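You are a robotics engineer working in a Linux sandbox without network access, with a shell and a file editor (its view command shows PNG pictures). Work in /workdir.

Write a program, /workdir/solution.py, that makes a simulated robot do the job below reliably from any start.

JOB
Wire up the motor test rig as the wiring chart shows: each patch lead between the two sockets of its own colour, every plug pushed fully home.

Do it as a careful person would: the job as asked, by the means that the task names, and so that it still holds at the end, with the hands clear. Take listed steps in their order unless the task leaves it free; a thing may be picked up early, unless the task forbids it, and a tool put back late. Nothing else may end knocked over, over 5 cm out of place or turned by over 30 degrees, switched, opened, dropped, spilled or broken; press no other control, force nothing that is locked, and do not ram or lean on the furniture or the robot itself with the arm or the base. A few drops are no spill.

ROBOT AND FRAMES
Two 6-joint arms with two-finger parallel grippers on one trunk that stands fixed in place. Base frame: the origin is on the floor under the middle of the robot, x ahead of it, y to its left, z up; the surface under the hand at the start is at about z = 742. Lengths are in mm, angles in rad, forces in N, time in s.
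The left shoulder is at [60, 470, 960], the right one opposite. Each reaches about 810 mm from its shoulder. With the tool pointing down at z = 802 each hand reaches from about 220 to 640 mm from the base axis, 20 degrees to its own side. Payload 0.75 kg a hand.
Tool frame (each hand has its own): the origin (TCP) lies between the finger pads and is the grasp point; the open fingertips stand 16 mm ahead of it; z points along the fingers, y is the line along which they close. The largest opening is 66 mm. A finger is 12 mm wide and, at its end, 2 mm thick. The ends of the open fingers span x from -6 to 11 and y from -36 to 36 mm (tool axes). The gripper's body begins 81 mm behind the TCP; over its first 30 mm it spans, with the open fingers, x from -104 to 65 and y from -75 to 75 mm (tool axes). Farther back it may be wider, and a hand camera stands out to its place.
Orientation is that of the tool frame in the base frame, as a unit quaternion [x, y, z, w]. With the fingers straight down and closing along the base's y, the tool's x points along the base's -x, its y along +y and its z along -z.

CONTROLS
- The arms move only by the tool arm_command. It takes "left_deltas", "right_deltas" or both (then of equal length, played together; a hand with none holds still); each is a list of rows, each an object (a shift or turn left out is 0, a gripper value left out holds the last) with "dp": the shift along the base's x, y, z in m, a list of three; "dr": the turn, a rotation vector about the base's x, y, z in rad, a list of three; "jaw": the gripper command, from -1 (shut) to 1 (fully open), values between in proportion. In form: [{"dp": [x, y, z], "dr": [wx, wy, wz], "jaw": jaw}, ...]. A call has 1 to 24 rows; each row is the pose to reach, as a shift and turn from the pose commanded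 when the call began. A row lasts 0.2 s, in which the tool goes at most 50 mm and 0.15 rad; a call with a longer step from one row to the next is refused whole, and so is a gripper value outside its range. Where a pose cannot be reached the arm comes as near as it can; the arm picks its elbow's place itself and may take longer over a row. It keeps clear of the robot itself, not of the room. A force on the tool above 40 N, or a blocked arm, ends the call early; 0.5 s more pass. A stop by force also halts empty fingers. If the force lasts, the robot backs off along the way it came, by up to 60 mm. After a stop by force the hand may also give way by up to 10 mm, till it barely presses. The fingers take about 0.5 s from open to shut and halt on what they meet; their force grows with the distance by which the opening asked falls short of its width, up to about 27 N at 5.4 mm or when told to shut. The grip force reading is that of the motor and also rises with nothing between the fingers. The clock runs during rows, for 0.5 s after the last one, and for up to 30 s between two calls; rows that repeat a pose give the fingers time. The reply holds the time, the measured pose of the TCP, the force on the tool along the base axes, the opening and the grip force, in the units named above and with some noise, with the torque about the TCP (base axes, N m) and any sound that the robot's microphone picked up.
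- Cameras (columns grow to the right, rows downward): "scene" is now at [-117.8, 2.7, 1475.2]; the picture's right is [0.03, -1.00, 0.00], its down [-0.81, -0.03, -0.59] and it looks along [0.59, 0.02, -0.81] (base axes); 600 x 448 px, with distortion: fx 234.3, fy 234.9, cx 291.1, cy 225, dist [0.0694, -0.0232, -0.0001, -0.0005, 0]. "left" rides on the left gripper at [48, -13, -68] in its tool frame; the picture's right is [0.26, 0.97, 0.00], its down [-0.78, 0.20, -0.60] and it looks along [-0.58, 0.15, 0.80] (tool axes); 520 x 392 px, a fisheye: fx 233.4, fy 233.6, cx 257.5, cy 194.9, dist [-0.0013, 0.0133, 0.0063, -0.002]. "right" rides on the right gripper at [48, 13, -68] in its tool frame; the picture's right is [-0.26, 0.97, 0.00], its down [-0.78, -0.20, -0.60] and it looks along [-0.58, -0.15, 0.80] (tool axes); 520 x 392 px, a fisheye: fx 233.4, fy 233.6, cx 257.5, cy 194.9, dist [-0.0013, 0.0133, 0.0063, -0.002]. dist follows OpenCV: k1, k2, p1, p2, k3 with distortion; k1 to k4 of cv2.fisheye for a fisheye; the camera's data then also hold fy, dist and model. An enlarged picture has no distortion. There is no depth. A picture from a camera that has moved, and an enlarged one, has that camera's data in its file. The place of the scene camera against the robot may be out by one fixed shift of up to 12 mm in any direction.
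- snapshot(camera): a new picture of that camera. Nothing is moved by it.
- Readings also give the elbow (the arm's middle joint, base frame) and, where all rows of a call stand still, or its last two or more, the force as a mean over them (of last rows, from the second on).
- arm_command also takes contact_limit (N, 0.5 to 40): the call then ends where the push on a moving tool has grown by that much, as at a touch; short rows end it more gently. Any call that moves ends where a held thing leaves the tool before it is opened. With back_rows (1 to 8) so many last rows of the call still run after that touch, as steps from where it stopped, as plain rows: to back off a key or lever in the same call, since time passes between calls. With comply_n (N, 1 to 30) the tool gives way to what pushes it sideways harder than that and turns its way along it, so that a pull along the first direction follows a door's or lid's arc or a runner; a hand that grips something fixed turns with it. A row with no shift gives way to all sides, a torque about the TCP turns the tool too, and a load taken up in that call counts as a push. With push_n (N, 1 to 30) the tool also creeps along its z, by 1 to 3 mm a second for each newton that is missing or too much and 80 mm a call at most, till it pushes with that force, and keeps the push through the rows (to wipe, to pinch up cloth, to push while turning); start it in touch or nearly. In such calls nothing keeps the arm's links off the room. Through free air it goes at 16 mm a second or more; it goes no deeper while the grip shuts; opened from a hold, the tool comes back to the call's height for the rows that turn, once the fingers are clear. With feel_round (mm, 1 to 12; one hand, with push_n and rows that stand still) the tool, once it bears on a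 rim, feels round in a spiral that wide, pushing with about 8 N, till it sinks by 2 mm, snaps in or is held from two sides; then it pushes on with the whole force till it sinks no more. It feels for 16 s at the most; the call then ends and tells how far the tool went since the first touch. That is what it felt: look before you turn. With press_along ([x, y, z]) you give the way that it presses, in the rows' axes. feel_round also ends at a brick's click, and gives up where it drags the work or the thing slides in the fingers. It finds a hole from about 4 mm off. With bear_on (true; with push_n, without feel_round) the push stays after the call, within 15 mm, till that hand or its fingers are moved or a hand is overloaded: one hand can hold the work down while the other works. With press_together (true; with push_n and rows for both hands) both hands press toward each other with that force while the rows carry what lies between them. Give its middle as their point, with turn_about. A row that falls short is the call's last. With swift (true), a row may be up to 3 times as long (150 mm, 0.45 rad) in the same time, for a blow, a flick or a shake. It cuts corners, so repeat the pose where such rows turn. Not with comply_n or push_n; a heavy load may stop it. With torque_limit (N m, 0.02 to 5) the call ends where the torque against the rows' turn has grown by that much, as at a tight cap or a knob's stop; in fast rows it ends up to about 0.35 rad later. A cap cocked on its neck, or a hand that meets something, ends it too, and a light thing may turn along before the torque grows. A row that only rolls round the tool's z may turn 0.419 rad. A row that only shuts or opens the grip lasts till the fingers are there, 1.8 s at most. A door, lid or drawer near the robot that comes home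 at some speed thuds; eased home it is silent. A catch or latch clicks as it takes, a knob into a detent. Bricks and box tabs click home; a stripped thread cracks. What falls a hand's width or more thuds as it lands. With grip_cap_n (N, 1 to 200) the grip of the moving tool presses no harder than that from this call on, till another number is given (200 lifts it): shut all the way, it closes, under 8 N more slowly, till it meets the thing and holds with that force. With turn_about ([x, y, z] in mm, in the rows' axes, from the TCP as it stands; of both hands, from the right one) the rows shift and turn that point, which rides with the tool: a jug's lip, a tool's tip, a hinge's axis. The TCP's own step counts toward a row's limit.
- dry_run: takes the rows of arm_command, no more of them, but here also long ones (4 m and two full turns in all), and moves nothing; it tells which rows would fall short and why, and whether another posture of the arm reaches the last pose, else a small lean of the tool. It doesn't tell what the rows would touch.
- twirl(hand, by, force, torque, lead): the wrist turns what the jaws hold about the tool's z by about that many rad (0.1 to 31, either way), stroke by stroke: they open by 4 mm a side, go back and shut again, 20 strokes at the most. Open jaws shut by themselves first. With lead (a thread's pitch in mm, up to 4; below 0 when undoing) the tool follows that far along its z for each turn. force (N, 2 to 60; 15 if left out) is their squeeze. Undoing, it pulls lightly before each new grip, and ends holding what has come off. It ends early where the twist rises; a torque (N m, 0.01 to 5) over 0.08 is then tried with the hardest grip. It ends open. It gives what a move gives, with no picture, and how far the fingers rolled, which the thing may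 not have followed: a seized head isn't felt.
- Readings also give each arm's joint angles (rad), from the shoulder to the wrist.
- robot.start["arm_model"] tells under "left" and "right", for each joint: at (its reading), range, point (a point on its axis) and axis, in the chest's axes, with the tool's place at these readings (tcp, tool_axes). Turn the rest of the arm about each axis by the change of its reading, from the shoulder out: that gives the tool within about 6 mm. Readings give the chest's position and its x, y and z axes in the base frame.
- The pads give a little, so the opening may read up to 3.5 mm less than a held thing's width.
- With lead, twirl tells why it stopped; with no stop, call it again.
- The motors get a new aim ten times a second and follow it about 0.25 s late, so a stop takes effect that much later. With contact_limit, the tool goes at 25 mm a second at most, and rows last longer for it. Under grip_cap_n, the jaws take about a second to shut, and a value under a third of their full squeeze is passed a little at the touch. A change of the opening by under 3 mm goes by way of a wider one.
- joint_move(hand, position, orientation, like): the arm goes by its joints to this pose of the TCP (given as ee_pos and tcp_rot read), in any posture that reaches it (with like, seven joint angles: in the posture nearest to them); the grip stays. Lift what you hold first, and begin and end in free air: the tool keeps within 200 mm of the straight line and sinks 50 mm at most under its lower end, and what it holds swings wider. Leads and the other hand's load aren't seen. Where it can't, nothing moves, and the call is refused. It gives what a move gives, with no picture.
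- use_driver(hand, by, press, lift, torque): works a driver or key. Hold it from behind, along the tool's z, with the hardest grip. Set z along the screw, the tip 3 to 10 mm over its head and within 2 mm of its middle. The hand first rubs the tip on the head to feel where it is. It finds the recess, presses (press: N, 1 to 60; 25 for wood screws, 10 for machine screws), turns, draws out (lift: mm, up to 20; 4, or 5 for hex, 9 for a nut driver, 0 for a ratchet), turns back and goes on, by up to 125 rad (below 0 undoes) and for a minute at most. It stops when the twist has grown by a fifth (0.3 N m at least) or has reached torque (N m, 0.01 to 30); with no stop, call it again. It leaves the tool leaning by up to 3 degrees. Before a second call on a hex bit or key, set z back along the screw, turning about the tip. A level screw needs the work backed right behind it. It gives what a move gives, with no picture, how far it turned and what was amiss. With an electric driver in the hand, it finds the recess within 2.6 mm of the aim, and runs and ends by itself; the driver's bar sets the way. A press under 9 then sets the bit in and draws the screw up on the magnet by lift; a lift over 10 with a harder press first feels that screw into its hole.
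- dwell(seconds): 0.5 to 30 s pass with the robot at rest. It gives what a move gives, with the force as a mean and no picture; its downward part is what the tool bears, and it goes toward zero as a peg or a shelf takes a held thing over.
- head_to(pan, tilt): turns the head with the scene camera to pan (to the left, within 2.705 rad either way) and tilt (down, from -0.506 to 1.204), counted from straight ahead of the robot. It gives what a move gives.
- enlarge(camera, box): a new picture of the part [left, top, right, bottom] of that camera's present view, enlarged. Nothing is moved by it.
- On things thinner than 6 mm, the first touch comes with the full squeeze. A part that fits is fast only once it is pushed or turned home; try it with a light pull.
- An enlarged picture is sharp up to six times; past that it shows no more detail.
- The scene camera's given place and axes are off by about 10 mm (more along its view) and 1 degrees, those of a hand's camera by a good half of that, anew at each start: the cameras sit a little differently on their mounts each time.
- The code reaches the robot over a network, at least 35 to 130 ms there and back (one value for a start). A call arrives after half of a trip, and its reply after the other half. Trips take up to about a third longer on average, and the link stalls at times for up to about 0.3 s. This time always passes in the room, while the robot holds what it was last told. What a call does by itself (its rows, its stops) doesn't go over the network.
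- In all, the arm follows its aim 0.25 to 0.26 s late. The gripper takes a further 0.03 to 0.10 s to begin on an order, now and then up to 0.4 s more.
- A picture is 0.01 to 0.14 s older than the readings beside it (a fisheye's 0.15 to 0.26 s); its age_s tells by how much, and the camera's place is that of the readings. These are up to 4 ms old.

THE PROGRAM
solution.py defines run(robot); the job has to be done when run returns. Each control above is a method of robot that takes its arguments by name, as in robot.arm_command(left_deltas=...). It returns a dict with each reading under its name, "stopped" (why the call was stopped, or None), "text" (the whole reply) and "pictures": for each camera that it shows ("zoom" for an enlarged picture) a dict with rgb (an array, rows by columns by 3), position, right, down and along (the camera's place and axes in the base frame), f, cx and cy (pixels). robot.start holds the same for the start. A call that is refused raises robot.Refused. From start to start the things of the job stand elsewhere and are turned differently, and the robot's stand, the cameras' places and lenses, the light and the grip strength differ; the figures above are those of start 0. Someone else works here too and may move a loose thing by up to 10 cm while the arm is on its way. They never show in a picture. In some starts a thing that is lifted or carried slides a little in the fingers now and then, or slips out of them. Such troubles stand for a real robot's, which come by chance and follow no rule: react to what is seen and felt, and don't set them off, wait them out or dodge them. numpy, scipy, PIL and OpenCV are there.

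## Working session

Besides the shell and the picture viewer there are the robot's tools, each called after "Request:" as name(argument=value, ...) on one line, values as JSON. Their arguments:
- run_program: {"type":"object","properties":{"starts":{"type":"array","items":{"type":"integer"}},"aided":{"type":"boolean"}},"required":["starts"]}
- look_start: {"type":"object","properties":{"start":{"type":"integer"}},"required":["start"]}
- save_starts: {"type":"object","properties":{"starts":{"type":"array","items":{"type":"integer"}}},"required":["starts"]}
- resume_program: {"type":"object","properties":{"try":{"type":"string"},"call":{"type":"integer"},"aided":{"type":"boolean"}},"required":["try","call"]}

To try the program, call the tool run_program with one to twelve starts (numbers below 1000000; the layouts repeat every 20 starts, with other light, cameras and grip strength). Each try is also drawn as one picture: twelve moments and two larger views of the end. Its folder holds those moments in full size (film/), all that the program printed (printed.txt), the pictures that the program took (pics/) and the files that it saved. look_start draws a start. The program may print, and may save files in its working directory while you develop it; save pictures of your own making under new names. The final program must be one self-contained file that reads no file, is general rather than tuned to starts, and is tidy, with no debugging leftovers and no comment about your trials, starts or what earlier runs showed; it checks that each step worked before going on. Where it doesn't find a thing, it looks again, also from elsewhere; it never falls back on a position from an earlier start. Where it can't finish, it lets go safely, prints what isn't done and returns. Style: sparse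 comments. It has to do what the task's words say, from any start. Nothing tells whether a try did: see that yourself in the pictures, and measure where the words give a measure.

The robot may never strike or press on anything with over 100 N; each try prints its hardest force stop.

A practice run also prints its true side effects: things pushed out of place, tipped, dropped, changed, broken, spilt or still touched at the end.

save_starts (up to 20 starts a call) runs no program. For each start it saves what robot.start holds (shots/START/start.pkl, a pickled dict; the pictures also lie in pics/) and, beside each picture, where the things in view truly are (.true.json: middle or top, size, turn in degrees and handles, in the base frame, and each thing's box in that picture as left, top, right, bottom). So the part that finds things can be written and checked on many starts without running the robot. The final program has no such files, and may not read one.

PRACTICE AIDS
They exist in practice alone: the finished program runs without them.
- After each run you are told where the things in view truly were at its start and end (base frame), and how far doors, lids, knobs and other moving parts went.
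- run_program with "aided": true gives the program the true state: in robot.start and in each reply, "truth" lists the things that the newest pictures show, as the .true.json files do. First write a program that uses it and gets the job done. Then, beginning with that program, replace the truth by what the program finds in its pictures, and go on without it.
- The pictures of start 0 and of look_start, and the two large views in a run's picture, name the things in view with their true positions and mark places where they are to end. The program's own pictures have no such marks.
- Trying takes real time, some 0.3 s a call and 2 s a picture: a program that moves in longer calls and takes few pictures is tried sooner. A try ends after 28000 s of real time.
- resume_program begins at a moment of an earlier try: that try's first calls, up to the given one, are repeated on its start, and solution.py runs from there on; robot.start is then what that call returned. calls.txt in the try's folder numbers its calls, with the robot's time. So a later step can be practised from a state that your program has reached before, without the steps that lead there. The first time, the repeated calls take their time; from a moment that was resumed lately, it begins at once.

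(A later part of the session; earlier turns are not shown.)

View /workdir/view/b.png

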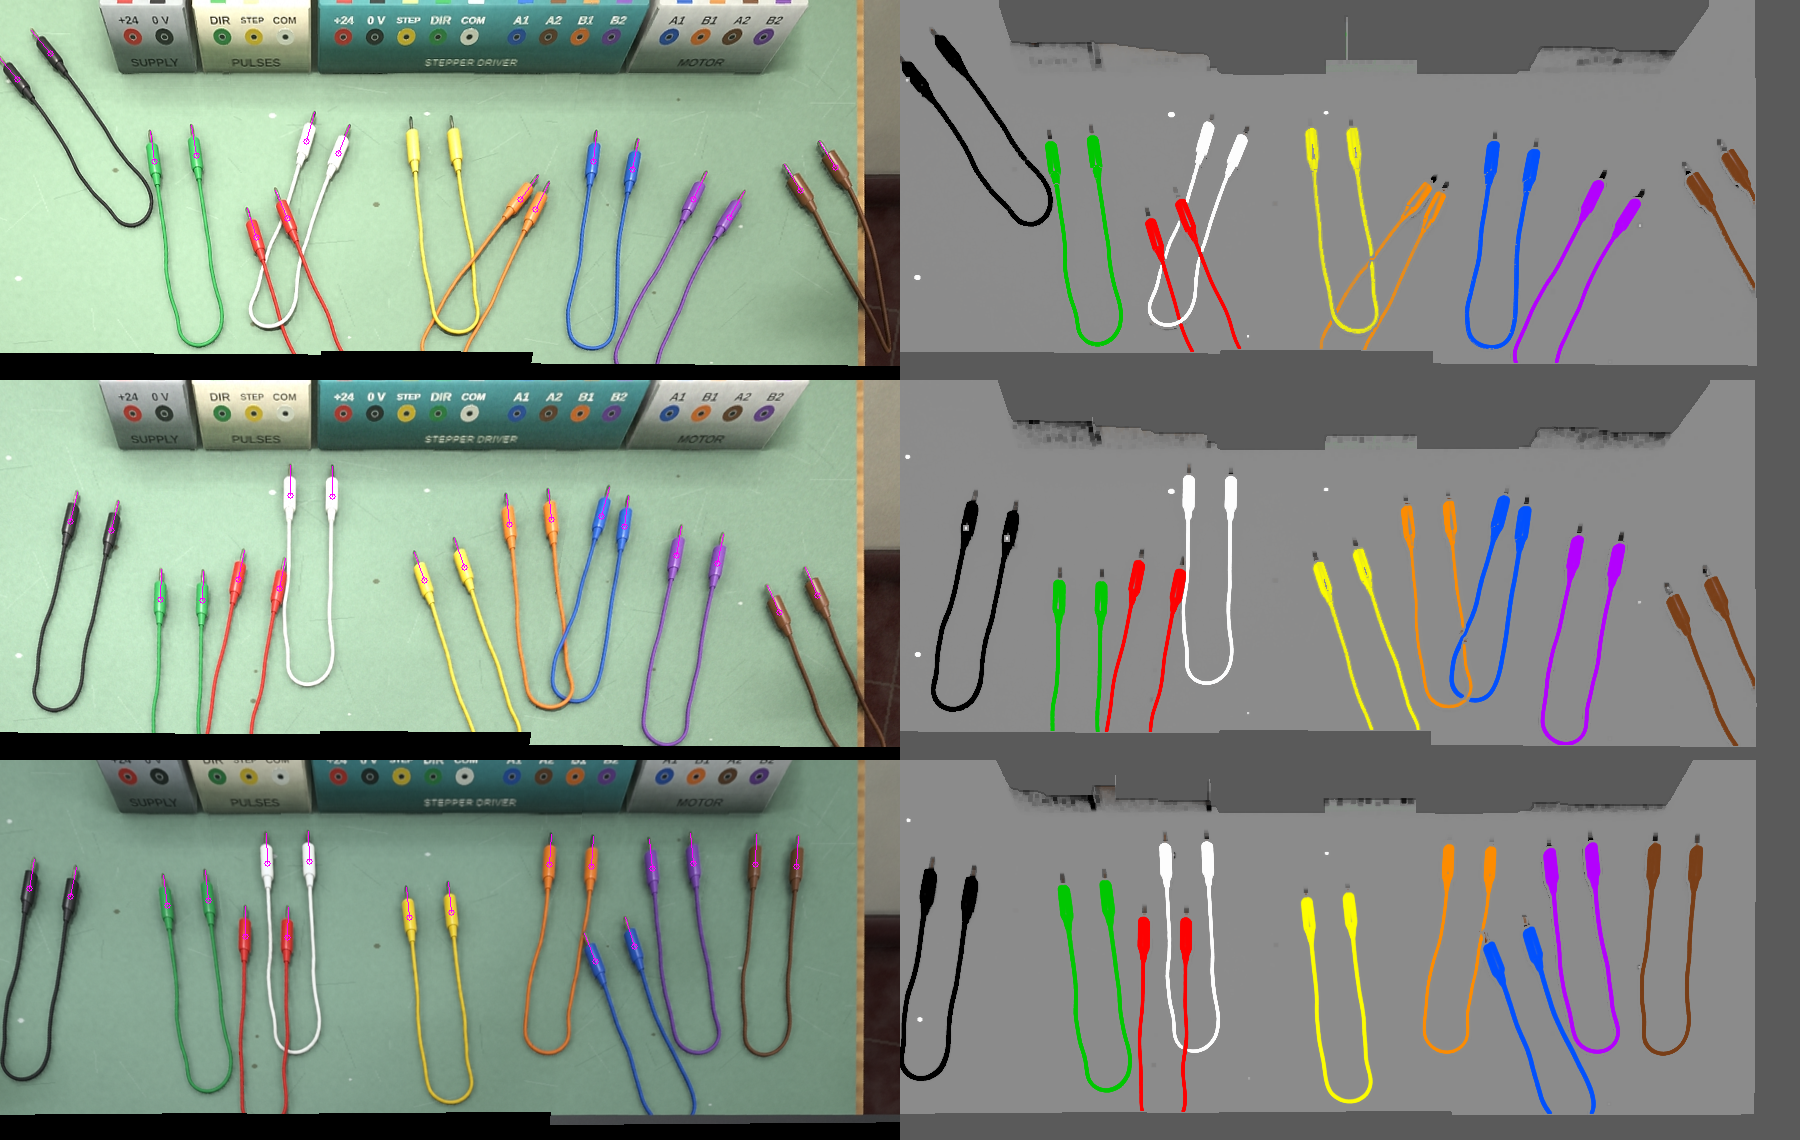

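Request:
run_program(starts=[58,5008,5029,5034,5025,5144,5126,5106,48,100,101,102])

```text
start 58: the program ran to its end; ended at 951 s after 559 calls; force stops 0; side effects: none; picture: runs/032_start58/film.png
truly, at the start (base frame, mm): red patch lead middle [332.0, 164.0, 744.0]; red plug middle [446.0, 165.0, 748.0], turned -100.0 degrees; red plug middle [439.0, 124.0, 748.0], turned -100.0 degrees; black patch lead middle [254.0, 262.0, 744.0]; black plug middle [352.0, 321.0, 748.0], turned -69.0 degrees; black plug middle [367.0, 282.0, 748.0], turned -69.0 degrees; yellow patch lead middle [320.0, -17.0, 744.0]; yellow plug middle [434.0, -16.0, 748.0], turned -100.0 degrees; yellow plug middle [426.0, -58.0, 748.0], turned -100.0 degrees; green patch lead middle [356.0, 254.0, 748.0]; green plug middle [470.0, 255.0, 748.0], turned -102.0 degrees; green plug middle [461.0, 214.0, 748.0], turned -102.0 degrees; white patch lead middle [344.0, 41.0, 744.0]; white plug middle [456.0, 60.0, 748.0], turned -91.0 degrees; white plug middle [456.0, 18.0, 748.0], turned -91.0 degrees; blue patch lead middle [320.0, -217.0, 744.0]
truly, at the end (base frame, mm): red patch lead middle [414.0, 160.0, 762.0]; red plug middle [508.0, 270.0, 784.0], turned -90.0 degrees; red plug middle [508.0, 70.0, 784.0], turned -90.0 degrees; black patch lead middle [413.0, 146.0, 768.0]; black plug middle [508.0, 40.0, 784.0], turned -91.0 degrees; black plug middle [508.0, 240.0, 784.0], turned -90.0 degrees; yellow patch lead middle [401.0, 83.0, 772.0]; yellow plug middle [508.0, 155.0, 784.0], turned -90.0 degrees; yellow plug middle [508.0, 11.0, 784.0], turned -91.0 degrees; green patch lead middle [434.0, 91.0, 786.0]; green plug middle [508.0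, -19.0, 784.0], turned -91.0 degrees; green plug middle [508.0, 185.0, 784.0], turned -90.0 degrees; white patch lead middle [406.0, 39.0, 764.0]; white plug middle [508.0, 125.0, 784.0], turned -90.0 degrees; white plug middle [507.0, -49.0, 784.0], turned -91.0 degrees; blue patch lead middle [404.0, -167.0, 763.0]
All nine leads are plugged in.

start 5008: the program ran to its end; ended at 1612 s after 974 calls; force stops 0; side effects: none; picture: runs/032_start5008/film.png
truly, at the start (base frame, mm): red patch lead middle [259.0, 1.0, 745.0]; red plug middle [355.0, 57.0, 748.0], turned -73.0 degrees; red plug middle [372.0, 26.0, 751.0], turned -67.0 degrees; black patch lead middle [434.0, 214.0, 744.0]; black plug middle [512.0, 296.0, 748.0], turned -52.0 degrees; black plug middle [539.0, 263.0, 748.0], turned -52.0 degrees; yellow patch lead middle [334.0, -136.0, 745.0]; yellow plug middle [445.0, -101.0, 748.0], turned -85.0 degrees; yellow plug middle [446.0, -142.0, 748.0], turned -82.0 degrees; green patch lead middle [323.0, 122.0, 744.0]; green plug middle [431.0, 158.0, 748.0], turned -82.0 degrees; green plug middle [437.0, 117.0, 748.0], turned -82.0 degrees; white patch lead middle [339.0, 25.0, 745.0]; white plug middle [451.0, 5.0, 748.0], turned -107.0 degrees; white plug middle [439.0, -27.0, 748.0], turned -112.0 degrees; blue patch lead middle [316.0, -286.0, 744.0]
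truly, at the end (base frame, mm): red patch lead middle [427.0, 69.0, 775.0]; red plug middle [508.0, 170.0, 784.0], turned 90.0 degrees; red plug middle [508.0, -30.0, 784.0], turned 89.0 degrees; black patch lead middle [435.0, 37.0, 778.0]; black plug middle [508.0, 140.0, 784.0], turned -90.0 degrees; black plug middle [508.0, -60.0, 784.0], turned -89.0 degrees; yellow patch lead middle [415.0, -1.0, 774.0]; yellow plug middle [508.0, -90.0, 784.0], turned -90.0 degrees; yellow plug middle [508.0, 55.0, 784.0], turned -89.0 degrees; green patch lead middle [447.0, -48.0, 771.0]; green plug middle [508.0, -120.0, 784.0], turned -90.0 degrees; green plug middle [508.0, 85.0, 784.0], turned -90.0 degrees; white patch lead middle [409.0, -60.0, 758.0]; white plug middle [508.0, 25.0, 784.0], turned -91.0 degrees; white plug middle [508.0, -150.0, 784.0], turned -90.0 degrees; blue patch lead middle [404.0, -264.0, 762.0]
All nine leads are plugged in.

start 5029: the program ran to its end; ended at 1007 s after 602 calls; force stops 0; side effects: none; picture: runs/032_start5029/film.png
truly, at the start (base frame, mm): red patch lead middle [275.0, 76.0, 744.0]; red plug middle [390.0, 74.0, 748.0], turned -102.0 degrees; red plug middle [381.0, 33.0, 748.0], turned -101.0 degrees; black patch lead middle [334.0, 246.0, 744.0]; black plug middle [448.0, 241.0, 748.0], turned -103.0 degrees; black plug middle [439.0, 200.0, 748.0], turned -103.0 degrees; yellow patch lead middle [289.0, -167.0, 744.0]; yellow plug middle [389.0, -111.0, 748.0], turned -71.0 degrees; yellow plug middle [402.0, -150.0, 748.0], turned -71.0 degrees; green patch lead middle [257.0, 135.0, 744.0]; green plug middle [370.0, 152.0, 748.0], turned -92.0 degrees; green plug middle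 [369.0, 110.0, 748.0], turned -92.0 degrees; white patch lead middle [361.0, 3.0, 744.0]; white plug middle [474.0, 22.0, 748.0], turned -91.0 degrees; white plug middle [473.0, -20.0, 748.0], turned -91.0 degrees; blue patch lead middle [339.0, -276.0, 745.0]
truly, at the end (base frame, mm): red patch lead middle [410.0, 71.0, 764.0]; red plug middle [508.0, 170.0, 784.0], turned -90.0 degrees; red plug middle [508.0, -30.0, 784.0], turned -91.0 degrees; black patch lead middle [427.0, 40.0, 769.0]; black plug middle [508.0, -59.0, 784.0], turned -91.0 degrees; black plug middle [508.0, 140.0, 784.0], turned -90.0 degrees; yellow patch lead middle [411.0, -11.0, 774.0]; yellow plug middle [508.0, -90.0, 784.0], turned -90.0 degrees; yellow plug middle [508.0, 55.0, 784.0], turned -90.0 degrees; green patch lead middle [424.0, -16.0, 777.0]; green plug middle [508.0, -120.0, 784.0], turned -90.0 degrees; green plug middle [508.0, 85.0, 784.0], turned -90.0 degrees; white patch lead middle [407.0, -64.0, 763.0]; white plug middle [507.0, 25.0, 784.0], turned -89.0 degrees; white plug middle [508.0, -150.0, 784.0], turned -90.0 degrees; blue patch lead middle [403.0, -267.0, 764.0]
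All nine leads are plugged in.

start 5034: the program ran to its end; ended at 929 s after 572 calls; force stops 0; side effects: none; picture: runs/032_start5034/film.png
truly, at the start (base frame, mm): red patch lead middle [299.0, 112.0, 744.0]; red plug middle [413.0, 112.0, 748.0], turned -101.0 degrees; red plug middle [405.0, 70.0, 748.0], turned -101.0 degrees; black patch lead middle [366.0, 302.0, 744.0]; black plug middle [473.0, 342.0, 748.0], turned -80.0 degrees; black plug middle [480.0, 300.0, 748.0], turned -80.0 degrees; yellow patch lead middle [317.0, -130.0, 744.0]; yellow plug middle [410.0, -64.0, 748.0], turned -65.0 degrees; yellow plug middle [428.0, -102.0, 748.0], turned -65.0 degrees; green patch lead middle [319.0, 219.0, 744.0]; green plug middle [434.0, 223.0, 748.0], turned -99.0 degrees; green plug middle [427.0, 181.0, 748.0], turned -99.0 degrees; white patch lead middle [279.0, -2.0, 744.0]; white plug middle [390.0, 28.0, 748.0], turned -85.0 degrees; white plug middle [393.0, -14.0, 748.0], turned -85.0 degrees; blue patch lead middle [354.0, -263.0, 744.0]
truly, at the end (base frame, mm): red patch lead middle [411.0, 120.0, 763.0]; red plug middle [508.0, 220.0, 784.0], turned -90.0 degrees; red plug middle [508.0, 20.0, 784.0], turned -90.0 degrees; black patch lead middle [427.0, 90.0, 767.0]; black plug middle [508.0, -9.0, 784.0], turned -91.0 degrees; black plug middle [508.0, 190.0, 784.0], turned -90.0 degrees; yellow patch lead middle [414.0, 32.0, 773.0]; yellow plug middle [508.0, -40.0, 784.0], turned -90.0 degrees; yellow plug middle [508.0, 105.0, 784.0], turned -90.0 degrees; green patch lead middle [425.0, 35.0, 770.0]; green plug middle [508.0, -69.0, 784.0], turned -91.0 degrees; green plug middle [508.0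, 135.0, 784.0], turned -90.0 degrees; white patch lead middle [407.0, -13.0, 764.0]; white plug middle [508.0, 75.0, 784.0], turned -90.0 degrees; white plug middle [508.0, -100.0, 784.0], turned -90.0 degrees; blue patch lead middle [403.0, -218.0, 764.0]
All nine leads are plugged in.

start 5025: the program ran to its end; ended at 848 s after 513 calls; force stops 0; side effects: none; picture: runs/032_start5025/film.png
truly, at the start (base frame, mm): red patch lead middle [342.0, 259.0, 744.0]; red plug middle [456.0, 265.0, 748.0], turned -98.0 degrees; red plug middle [451.0, 223.0, 748.0], turned -98.0 degrees; black patch lead middle [331.0, 488.0, 744.0]; black plug middle [436.0, 444.0, 748.0], turned -123.0 degrees; black plug middle [413.0, 408.0, 748.0], turned -123.0 degrees; yellow patch lead middle [361.0, 78.0, 744.0]; yellow plug middle [472.0, 105.0, 748.0], turned -87.0 degrees; yellow plug middle [474.0, 63.0, 748.0], turned -87.0 degrees; green patch lead middle [275.0, 344.0, 744.0]; green plug middle [390.0, 350.0, 748.0], turned -98.0 degrees; green plug middle [384.0, 308.0, 748.0], turned -98.0 degrees; white patch lead middle [283.0, 143.0, 744.0]; white plug middle [391.0, 179.0, 748.0], turned -82.0 degrees; white plug middle [397.0, 137.0, 748.0], turned -82.0 degrees; blue patch lead middle [283.0, -135.0, 744.0]
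truly, at the end (base frame, mm): red patch lead middle [411.0, 268.0, 763.0]; red plug middle [508.0, 370.0, 784.0], turned -90.0 degrees; red plug middle [508.0, 170.0, 784.0], turned -90.0 degrees; black patch lead middle [434.0, 237.0, 774.0]; black plug middle [508.0, 340.0, 784.0], turned -90.0 degrees; black plug middle [508.0, 140.0, 784.0], turned -91.0 degrees; yellow patch lead middle [421.0, 178.0, 766.0]; yellow plug middle [508.0, 110.0, 784.0], turned -90.0 degrees; yellow plug middle [508.0, 255.0, 784.0], turned -89.0 degrees; green patch lead middle [435.0, 179.0, 771.0]; green plug middle [508.0, 285.0, 784.0], turned -90.0 degrees; green plug middle [508.0, 80.0, 784.0], turned -91.0 degrees; white patch lead middle [406.0, 137.0, 766.0]; white plug middle [508.0, 225.0, 784.0], turned -90.0 degrees; white plug middle [508.0, 50.0, 784.0], turned -90.0 degrees; blue patch lead middle [403.0, -68.0, 764.0]
All nine leads are plugged in.

start 5144: the program ran to its end; ended at 957 s after 590 calls; force stops 0; side effects: none; picture: runs/032_start5144/film.png
truly, at the start (base frame, mm): red patch lead middle [285.0, 149.0, 745.0]; red plug middle [397.0, 168.0, 748.0], turned -92.0 degrees; red plug middle [397.0, 125.0, 748.0], turned -91.0 degrees; black patch lead middle [331.0, 383.0, 744.0]; black plug middle [445.0, 383.0, 748.0], turned -101.0 degrees; black plug middle [437.0, 341.0, 748.0], turned -101.0 degrees; yellow patch lead middle [307.0, -30.0, 744.0]; yellow plug middle [417.0, 3.0, 748.0], turned -84.0 degrees; yellow plug middle [421.0, -39.0, 748.0], turned -84.0 degrees; green patch lead middle [319.0, 213.0, 744.0]; green plug middle [429.0, 246.0, 748.0], turned -84.0 degrees; green plug middle [433.0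, 204.0, 748.0], turned -84.0 degrees; white patch lead middle [358.0, 120.0, 744.0]; white plug middle [470.0, 145.0, 748.0], turned -88.0 degrees; white plug middle [471.0, 103.0, 748.0], turned -88.0 degrees; blue patch lead middle [276.0, -242.0, 744.0]
truly, at the end (base frame, mm): red patch lead middle [410.0, 170.0, 765.0]; red plug middle [508.0, 270.0, 784.0], turned -90.0 degrees; red plug middle [508.0, 70.0, 784.0], turned -90.0 degrees; black patch lead middle [428.0, 140.0, 767.0]; black plug middle [508.0, 40.0, 784.0], turned -91.0 degrees; black plug middle [508.0, 240.0, 784.0], turned -90.0 degrees; yellow patch lead middle [403.0, 84.0, 765.0]; yellow plug middle [508.0, 155.0, 784.0], turned -90.0 degrees; yellow plug middle [508.0, 10.0, 784.0], turned -91.0 degrees; green patch lead middle [429.0, 82.0, 767.0]; green plug middle [508.0, -20.0, 784.0], turned -91.0 degrees; green plug middle [508.0, 185.0, 784.0], turned -90.0 degrees; white patch lead middle [406.0, 39.0, 763.0]; white plug middle [508.0, 125.0, 784.0], turned -90.0 degrees; white plug middle [508.0, -50.0, 784.0], turned -91.0 degrees; blue patch lead middle [405.0, -183.0, 767.0]
All nine leads are plugged in.

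start 5126: the program ran to its end; ended at 1311 s after 758 calls; force stops 0; side effects: none; picture: runs/032_start5126/film.png
truly, at the start (base frame, mm): red patch lead middle [279.0, 121.0, 744.0]; red plug middle [392.0, 104.0, 748.0], turned -110.0 degrees; red plug middle [378.0, 64.0, 748.0], turned -110.0 degrees; black patch lead middle [441.0, 283.0, 744.0]; black plug middle [546.0, 329.0, 748.0], turned -77.0 degrees; black plug middle [555.0, 288.0, 748.0], turned -77.0 degrees; yellow patch lead middle [338.0, -139.0, 745.0]; yellow plug middle [426.0, -67.0, 748.0], turned -65.0 degrees; yellow plug middle [448.0, -103.0, 748.0], turned -61.0 degrees; green patch lead middle [350.0, 234.0, 744.0]; green plug middle [458.0, 195.0, 748.0], turned -121.0 degrees; green plug middle [436.0, 158.0, 748.0], turned -121.0 degrees; white patch lead middle [356.0, -16.0, 744.0]; white plug middle [465.0, 19.0, 748.0], turned -83.0 degrees; white plug middle [471.0, -23.0, 748.0], turned -83.0 degrees; blue patch lead middle [292.0, -203.0, 746.0]
truly, at the end (base frame, mm): red patch lead middle [410.0, 121.0, 764.0]; red plug middle [508.0, 220.0, 784.0], turned -90.0 degrees; red plug middle [508.0, 20.0, 784.0], turned -91.0 degrees; black patch lead middle [434.0, 78.0, 772.0]; black plug middle [508.0, 190.0, 784.0], turned -90.0 degrees; black plug middle [508.0, -10.0, 784.0], turned -91.0 degrees; yellow patch lead middle [440.0, -10.0, 777.0]; yellow plug middle [508.0, -40.0, 784.0], turned -90.0 degrees; yellow plug middle [508.0, 105.0, 784.0], turned -89.0 degrees; green patch lead middle [429.0, 33.0, 764.0]; green plug middle [507.0, -70.0, 784.0], turned -91.0 degrees; green plug middle [508.0, 135.0, 784.0], turned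 -90.0 degrees; white patch lead middle [411.0, -17.0, 758.0]; white plug middle [508.0, 75.0, 784.0], turned -90.0 degrees; white plug middle [508.0, -100.0, 784.0], turned -89.0 degrees; blue patch lead middle [440.0, -165.0, 773.0]
All nine leads are plugged in.

start 5106: the program ran to its end; ended at 1153 s after 671 calls; force stops 0; side effects: none; picture: runs/032_start5106/film.png
truly, at the start (base frame, mm): red patch lead middle [279.0, 122.0, 744.0]; red plug middle [392.0, 104.0, 748.0], turned -110.0 degrees; red plug middle [378.0, 64.0, 748.0], turned -110.0 degrees; black patch lead middle [441.0, 284.0, 744.0]; black plug middle [546.0, 329.0, 748.0], turned -77.0 degrees; black plug middle [555.0, 288.0, 748.0], turned -77.0 degrees; yellow patch lead middle [338.0, -139.0, 745.0]; yellow plug middle [426.0, -67.0, 748.0], turned -65.0 degrees; yellow plug middle [448.0, -103.0, 748.0], turned -61.0 degrees; green patch lead middle [350.0, 234.0, 744.0]; green plug middle [458.0, 195.0, 748.0], turned -120.0 degrees; green plug middle [436.0, 159.0, 748.0], turned -120.0 degrees; white patch lead middle [356.0, -16.0, 744.0]; white plug middle [465.0, 19.0, 748.0], turned -83.0 degrees; white plug middle [471.0, -23.0, 748.0], turned -83.0 degrees; blue patch lead middle [292.0, -203.0, 746.0]
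truly, at the end (base frame, mm): red patch lead middle [410.0, 121.0, 764.0]; red plug middle [508.0, 220.0, 784.0], turned -90.0 degrees; red plug middle [508.0, 20.0, 784.0], turned -91.0 degrees; black patch lead middle [433.0, 78.0, 771.0]; black plug middle [508.0, 190.0, 784.0], turned -90.0 degrees; black plug middle [508.0, -9.0, 784.0], turned -91.0 degrees; yellow patch lead middle [441.0, -10.0, 779.0]; yellow plug middle [508.0, -40.0, 784.0], turned -90.0 degrees; yellow plug middle [508.0, 105.0, 784.0], turned -89.0 degrees; green patch lead middle [428.0, 33.0, 766.0]; green plug middle [508.0, -70.0, 784.0], turned -91.0 degrees; green plug middle [508.0, 135.0, 784.0], turned -90.0 degrees; white patch lead middle [408.0, -16.0, 762.0]; white plug middle [508.0, 75.0, 784.0], turned -90.0 degrees; white plug middle [508.0, -100.0, 784.0], turned -89.0 degrees; blue patch lead middle [441.0, -165.0, 776.0]
All nine leads are plugged in.

start 48: the program ran to its end; ended at 1159 s after 687 calls; force stops 0; side effects: none; picture: runs/032_start48/film.png
truly, at the start (base frame, mm): red patch lead middle [259.0, 1.0, 745.0]; red plug middle [355.0, 57.0, 748.0], turned -73.0 degrees; red plug middle [372.0, 26.0, 751.0], turned -67.0 degrees; black patch lead middle [434.0, 214.0, 744.0]; black plug middle [512.0, 296.0, 748.0], turned -52.0 degrees; black plug middle [539.0, 263.0, 748.0], turned -52.0 degrees; yellow patch lead middle [334.0, -136.0, 745.0]; yellow plug middle [445.0, -101.0, 748.0], turned -85.0 degrees; yellow plug middle [446.0, -142.0, 748.0], turned -82.0 degrees; green patch lead middle [323.0, 122.0, 744.0]; green plug middle [431.0, 158.0, 748.0], turned -82.0 degrees; green plug middle [437.0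, 117.0, 748.0], turned -82.0 degrees; white patch lead middle [339.0, 25.0, 745.0]; white plug middle [451.0, 5.0, 748.0], turned -107.0 degrees; white plug middle [439.0, -27.0, 748.0], turned -112.0 degrees; blue patch lead middle [316.0, -286.0, 744.0]
truly, at the end (base frame, mm): red patch lead middle [413.0, 67.0, 768.0]; red plug middle [508.0, -30.0, 784.0], turned 90.0 degrees; red plug middle [508.0, 170.0, 784.0], turned 90.0 degrees; black patch lead middle [444.0, 20.0, 770.0]; black plug middle [508.0, 140.0, 784.0], turned -89.0 degrees; black plug middle [508.0, -60.0, 784.0], turned -89.0 degrees; yellow patch lead middle [450.0, -74.0, 785.0]; yellow plug middle [508.0, 54.0, 784.0], turned -89.0 degrees; yellow plug middle [508.0, -90.0, 784.0], turned -89.0 degrees; green patch lead middle [475.0, -39.0, 770.0]; green plug middle [508.0, -120.0, 784.0], turned -91.0 degrees; green plug middle [508.0, 85.0, 784.0], turned -90.0 degrees; white patch lead middle [408.0, -59.0, 761.0]; white plug middle [508.0, 25.0, 784.0], turned -90.0 degrees; white plug middle [508.0, -150.0, 784.0], turned -90.0 degrees; blue patch lead middle [404.0, -267.0, 763.0]
All nine leads are plugged in.

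start 100: the program ran to its end; ended at 1113 s after 635 calls; force stops 0; side effects: none; picture: runs/032_start100/film.png
truly, at the start (base frame, mm): red patch lead middle [354.0, 150.0, 746.0]; red plug middle [465.0, 141.0, 748.0], turned -100.0 degrees; red plug middle [463.0, 117.0, 748.0], turned -102.0 degrees; black patch lead middle [308.0, 363.0, 744.0]; black plug middle [422.0, 370.0, 748.0], turned -97.0 degrees; black plug middle [417.0, 328.0, 748.0], turned -97.0 degrees; yellow patch lead middle [313.0, -54.0, 744.0]; yellow plug middle [422.0, -19.0, 748.0], turned -83.0 degrees; yellow plug middle [427.0, -61.0, 748.0], turned -83.0 degrees; green patch lead middle [333.0, 207.0, 745.0]; green plug middle [444.0, 245.0, 748.0], turned -80.0 degrees; green plug middle [441.0, 212.0, 748.0], turned -75.0 degrees; white patch lead middle [342.0, 52.0, 744.0]; white plug middle [456.0, 67.0, 748.0], turned -93.0 degrees; white plug middle [453.0, 25.0, 748.0], turned -93.0 degrees; blue patch lead middle [361.0, -246.0, 748.0]
truly, at the end (base frame, mm): red patch lead middle [411.0, 164.0, 763.0]; red plug middle [508.0, 270.0, 784.0], turned -90.0 degrees; red plug middle [508.0, 70.0, 784.0], turned -90.0 degrees; black patch lead middle [428.0, 140.0, 767.0]; black plug middle [508.0, 40.0, 784.0], turned -91.0 degrees; black plug middle [508.0, 240.0, 784.0], turned -90.0 degrees; yellow patch lead middle [403.0, 87.0, 767.0]; yellow plug middle [508.0, 155.0, 784.0], turned -90.0 degrees; yellow plug middle [508.0, 11.0, 784.0], turned -91.0 degrees; green patch lead middle [439.0, 78.0, 774.0]; green plug middle [508.0, 185.0, 784.0], turned -90.0 degrees; green plug middle [508.0, -19.0, 784.0], turned -91.0 degrees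; white patch lead middle [407.0, 38.0, 763.0]; white plug middle [508.0, 125.0, 784.0], turned -90.0 degrees; white plug middle [508.0, -50.0, 784.0], turned -91.0 degrees; blue patch lead middle [404.0, -173.0, 764.0]
All nine leads are plugged in.

start 101: the program ran to its end; ended at 837 s after 510 calls; force stops 0; side effects: none; picture: runs/032_start101/film.png
truly, at the start (base frame, mm): red patch lead middle [336.0, 19.0, 744.0]; red plug middle [445.0, 53.0, 748.0], turned -84.0 degrees; red plug middle [450.0, 11.0, 748.0], turned -84.0 degrees; black patch lead middle [355.0, 227.0, 744.0]; black plug middle [454.0, 284.0, 748.0], turned -71.0 degrees; black plug middle [467.0, 244.0, 748.0], turned -71.0 degrees; yellow patch lead middle [298.0, -123.0, 744.0]; yellow plug middle [411.0, -113.0, 748.0], turned -96.0 degrees; yellow plug middle [407.0, -155.0, 748.0], turned -96.0 degrees; green patch lead middle [277.0, 162.0, 744.0]; green plug middle [390.0, 144.0, 748.0], turned -105.0 degrees; green plug middle [382.0, 133.0, 748.0], turned -97.0 degrees; white patch lead middle [324.0, -57.0, 744.0]; white plug middle [435.0, -29.0, 748.0], turned -87.0 degrees; white plug middle [438.0, -71.0, 748.0], turned -87.0 degrees; blue patch lead middle [309.0, -293.0, 744.0]
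truly, at the end (base frame, mm): red patch lead middle [411.0, 71.0, 762.0]; red plug middle [508.0, 170.0, 784.0], turned -90.0 degrees; red plug middle [508.0, -30.0, 784.0], turned -91.0 degrees; black patch lead middle [428.0, 40.0, 766.0]; black plug middle [508.0, -60.0, 784.0], turned -91.0 degrees; black plug middle [508.0, 140.0, 784.0], turned -90.0 degrees; yellow patch lead middle [420.0, -17.0, 767.0]; yellow plug middle [508.0, -90.0, 784.0], turned -90.0 degrees; yellow plug middle [508.0, 55.0, 784.0], turned -89.0 degrees; green patch lead middle [411.0, -19.0, 769.0]; green plug middle [508.0, -120.0, 784.0], turned 90.0 degrees; green plug middle [508.0, 85.0, 784.0], turned -90.0 degrees; white patch lead middle [406.0, -62.0, 767.0]; white plug middle [508.0, 25.0, 784.0], turned -89.0 degrees; white plug middle [508.0, -150.0, 784.0], turned -90.0 degrees; blue patch lead middle [403.0, -268.0, 764.0]
All nine leads are plugged in.

start 102: the program ran to its end; ended at 854 s after 535 calls; force stops 0; side effects: none; picture: runs/032_start102/film.png
truly, at the start (base frame, mm): red patch lead middle [281.0, 266.0, 745.0]; red plug middle [399.0, 276.0, 748.0], turned -88.0 degrees; red plug middle [387.0, 235.0, 748.0], turned -94.0 degrees; black patch lead middle [280.0, 454.0, 744.0]; black plug middle [392.0, 431.0, 748.0], turned -112.0 degrees; black plug middle [376.0, 392.0, 748.0], turned -112.0 degrees; yellow patch lead middle [352.0, 82.0, 744.0]; yellow plug middle [466.0, 103.0, 748.0], turned -97.0 degrees; yellow plug middle [461.0, 62.0, 748.0], turned -97.0 degrees; green patch lead middle [357.0, 319.0, 744.0]; green plug middle [452.0, 385.0, 748.0], turned -64.0 degrees; green plug middle [466.0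, 344.0, 748.0], turned -66.0 degrees; white patch lead middle [260.0, 133.0, 744.0]; white plug middle [373.0, 152.0, 748.0], turned -91.0 degrees; white plug middle [372.0, 110.0, 748.0], turned -91.0 degrees; blue patch lead middle [317.0, -110.0, 744.0]
truly, at the end (base frame, mm): red patch lead middle [411.0, 271.0, 764.0]; red plug middle [508.0, 370.0, 784.0], turned -90.0 degrees; red plug middle [508.0, 170.0, 784.0], turned -90.0 degrees; black patch lead middle [430.0, 240.0, 767.0]; black plug middle [508.0, 140.0, 784.0], turned -90.0 degrees; black plug middle [508.0, 340.0, 784.0], turned -90.0 degrees; yellow patch lead middle [415.0, 186.0, 765.0]; yellow plug middle [508.0, 110.0, 784.0], turned -90.0 degrees; yellow plug middle [508.0, 255.0, 784.0], turned -90.0 degrees; green patch lead middle [420.0, 182.0, 779.0]; green plug middle [508.0, 81.0, 784.0], turned -91.0 degrees; green plug middle [508.0, 285.0, 784.0], turned -90.0 degrees; white patch lead middle [406.0, 139.0, 765.0]; white plug middle [508.0, 225.0, 784.0], turned -90.0 degrees; white plug middle [508.0, 50.0, 784.0], turned -91.0 degrees; blue patch lead middle [403.0, -67.0, 764.0]
All nine leads are plugged in.
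```

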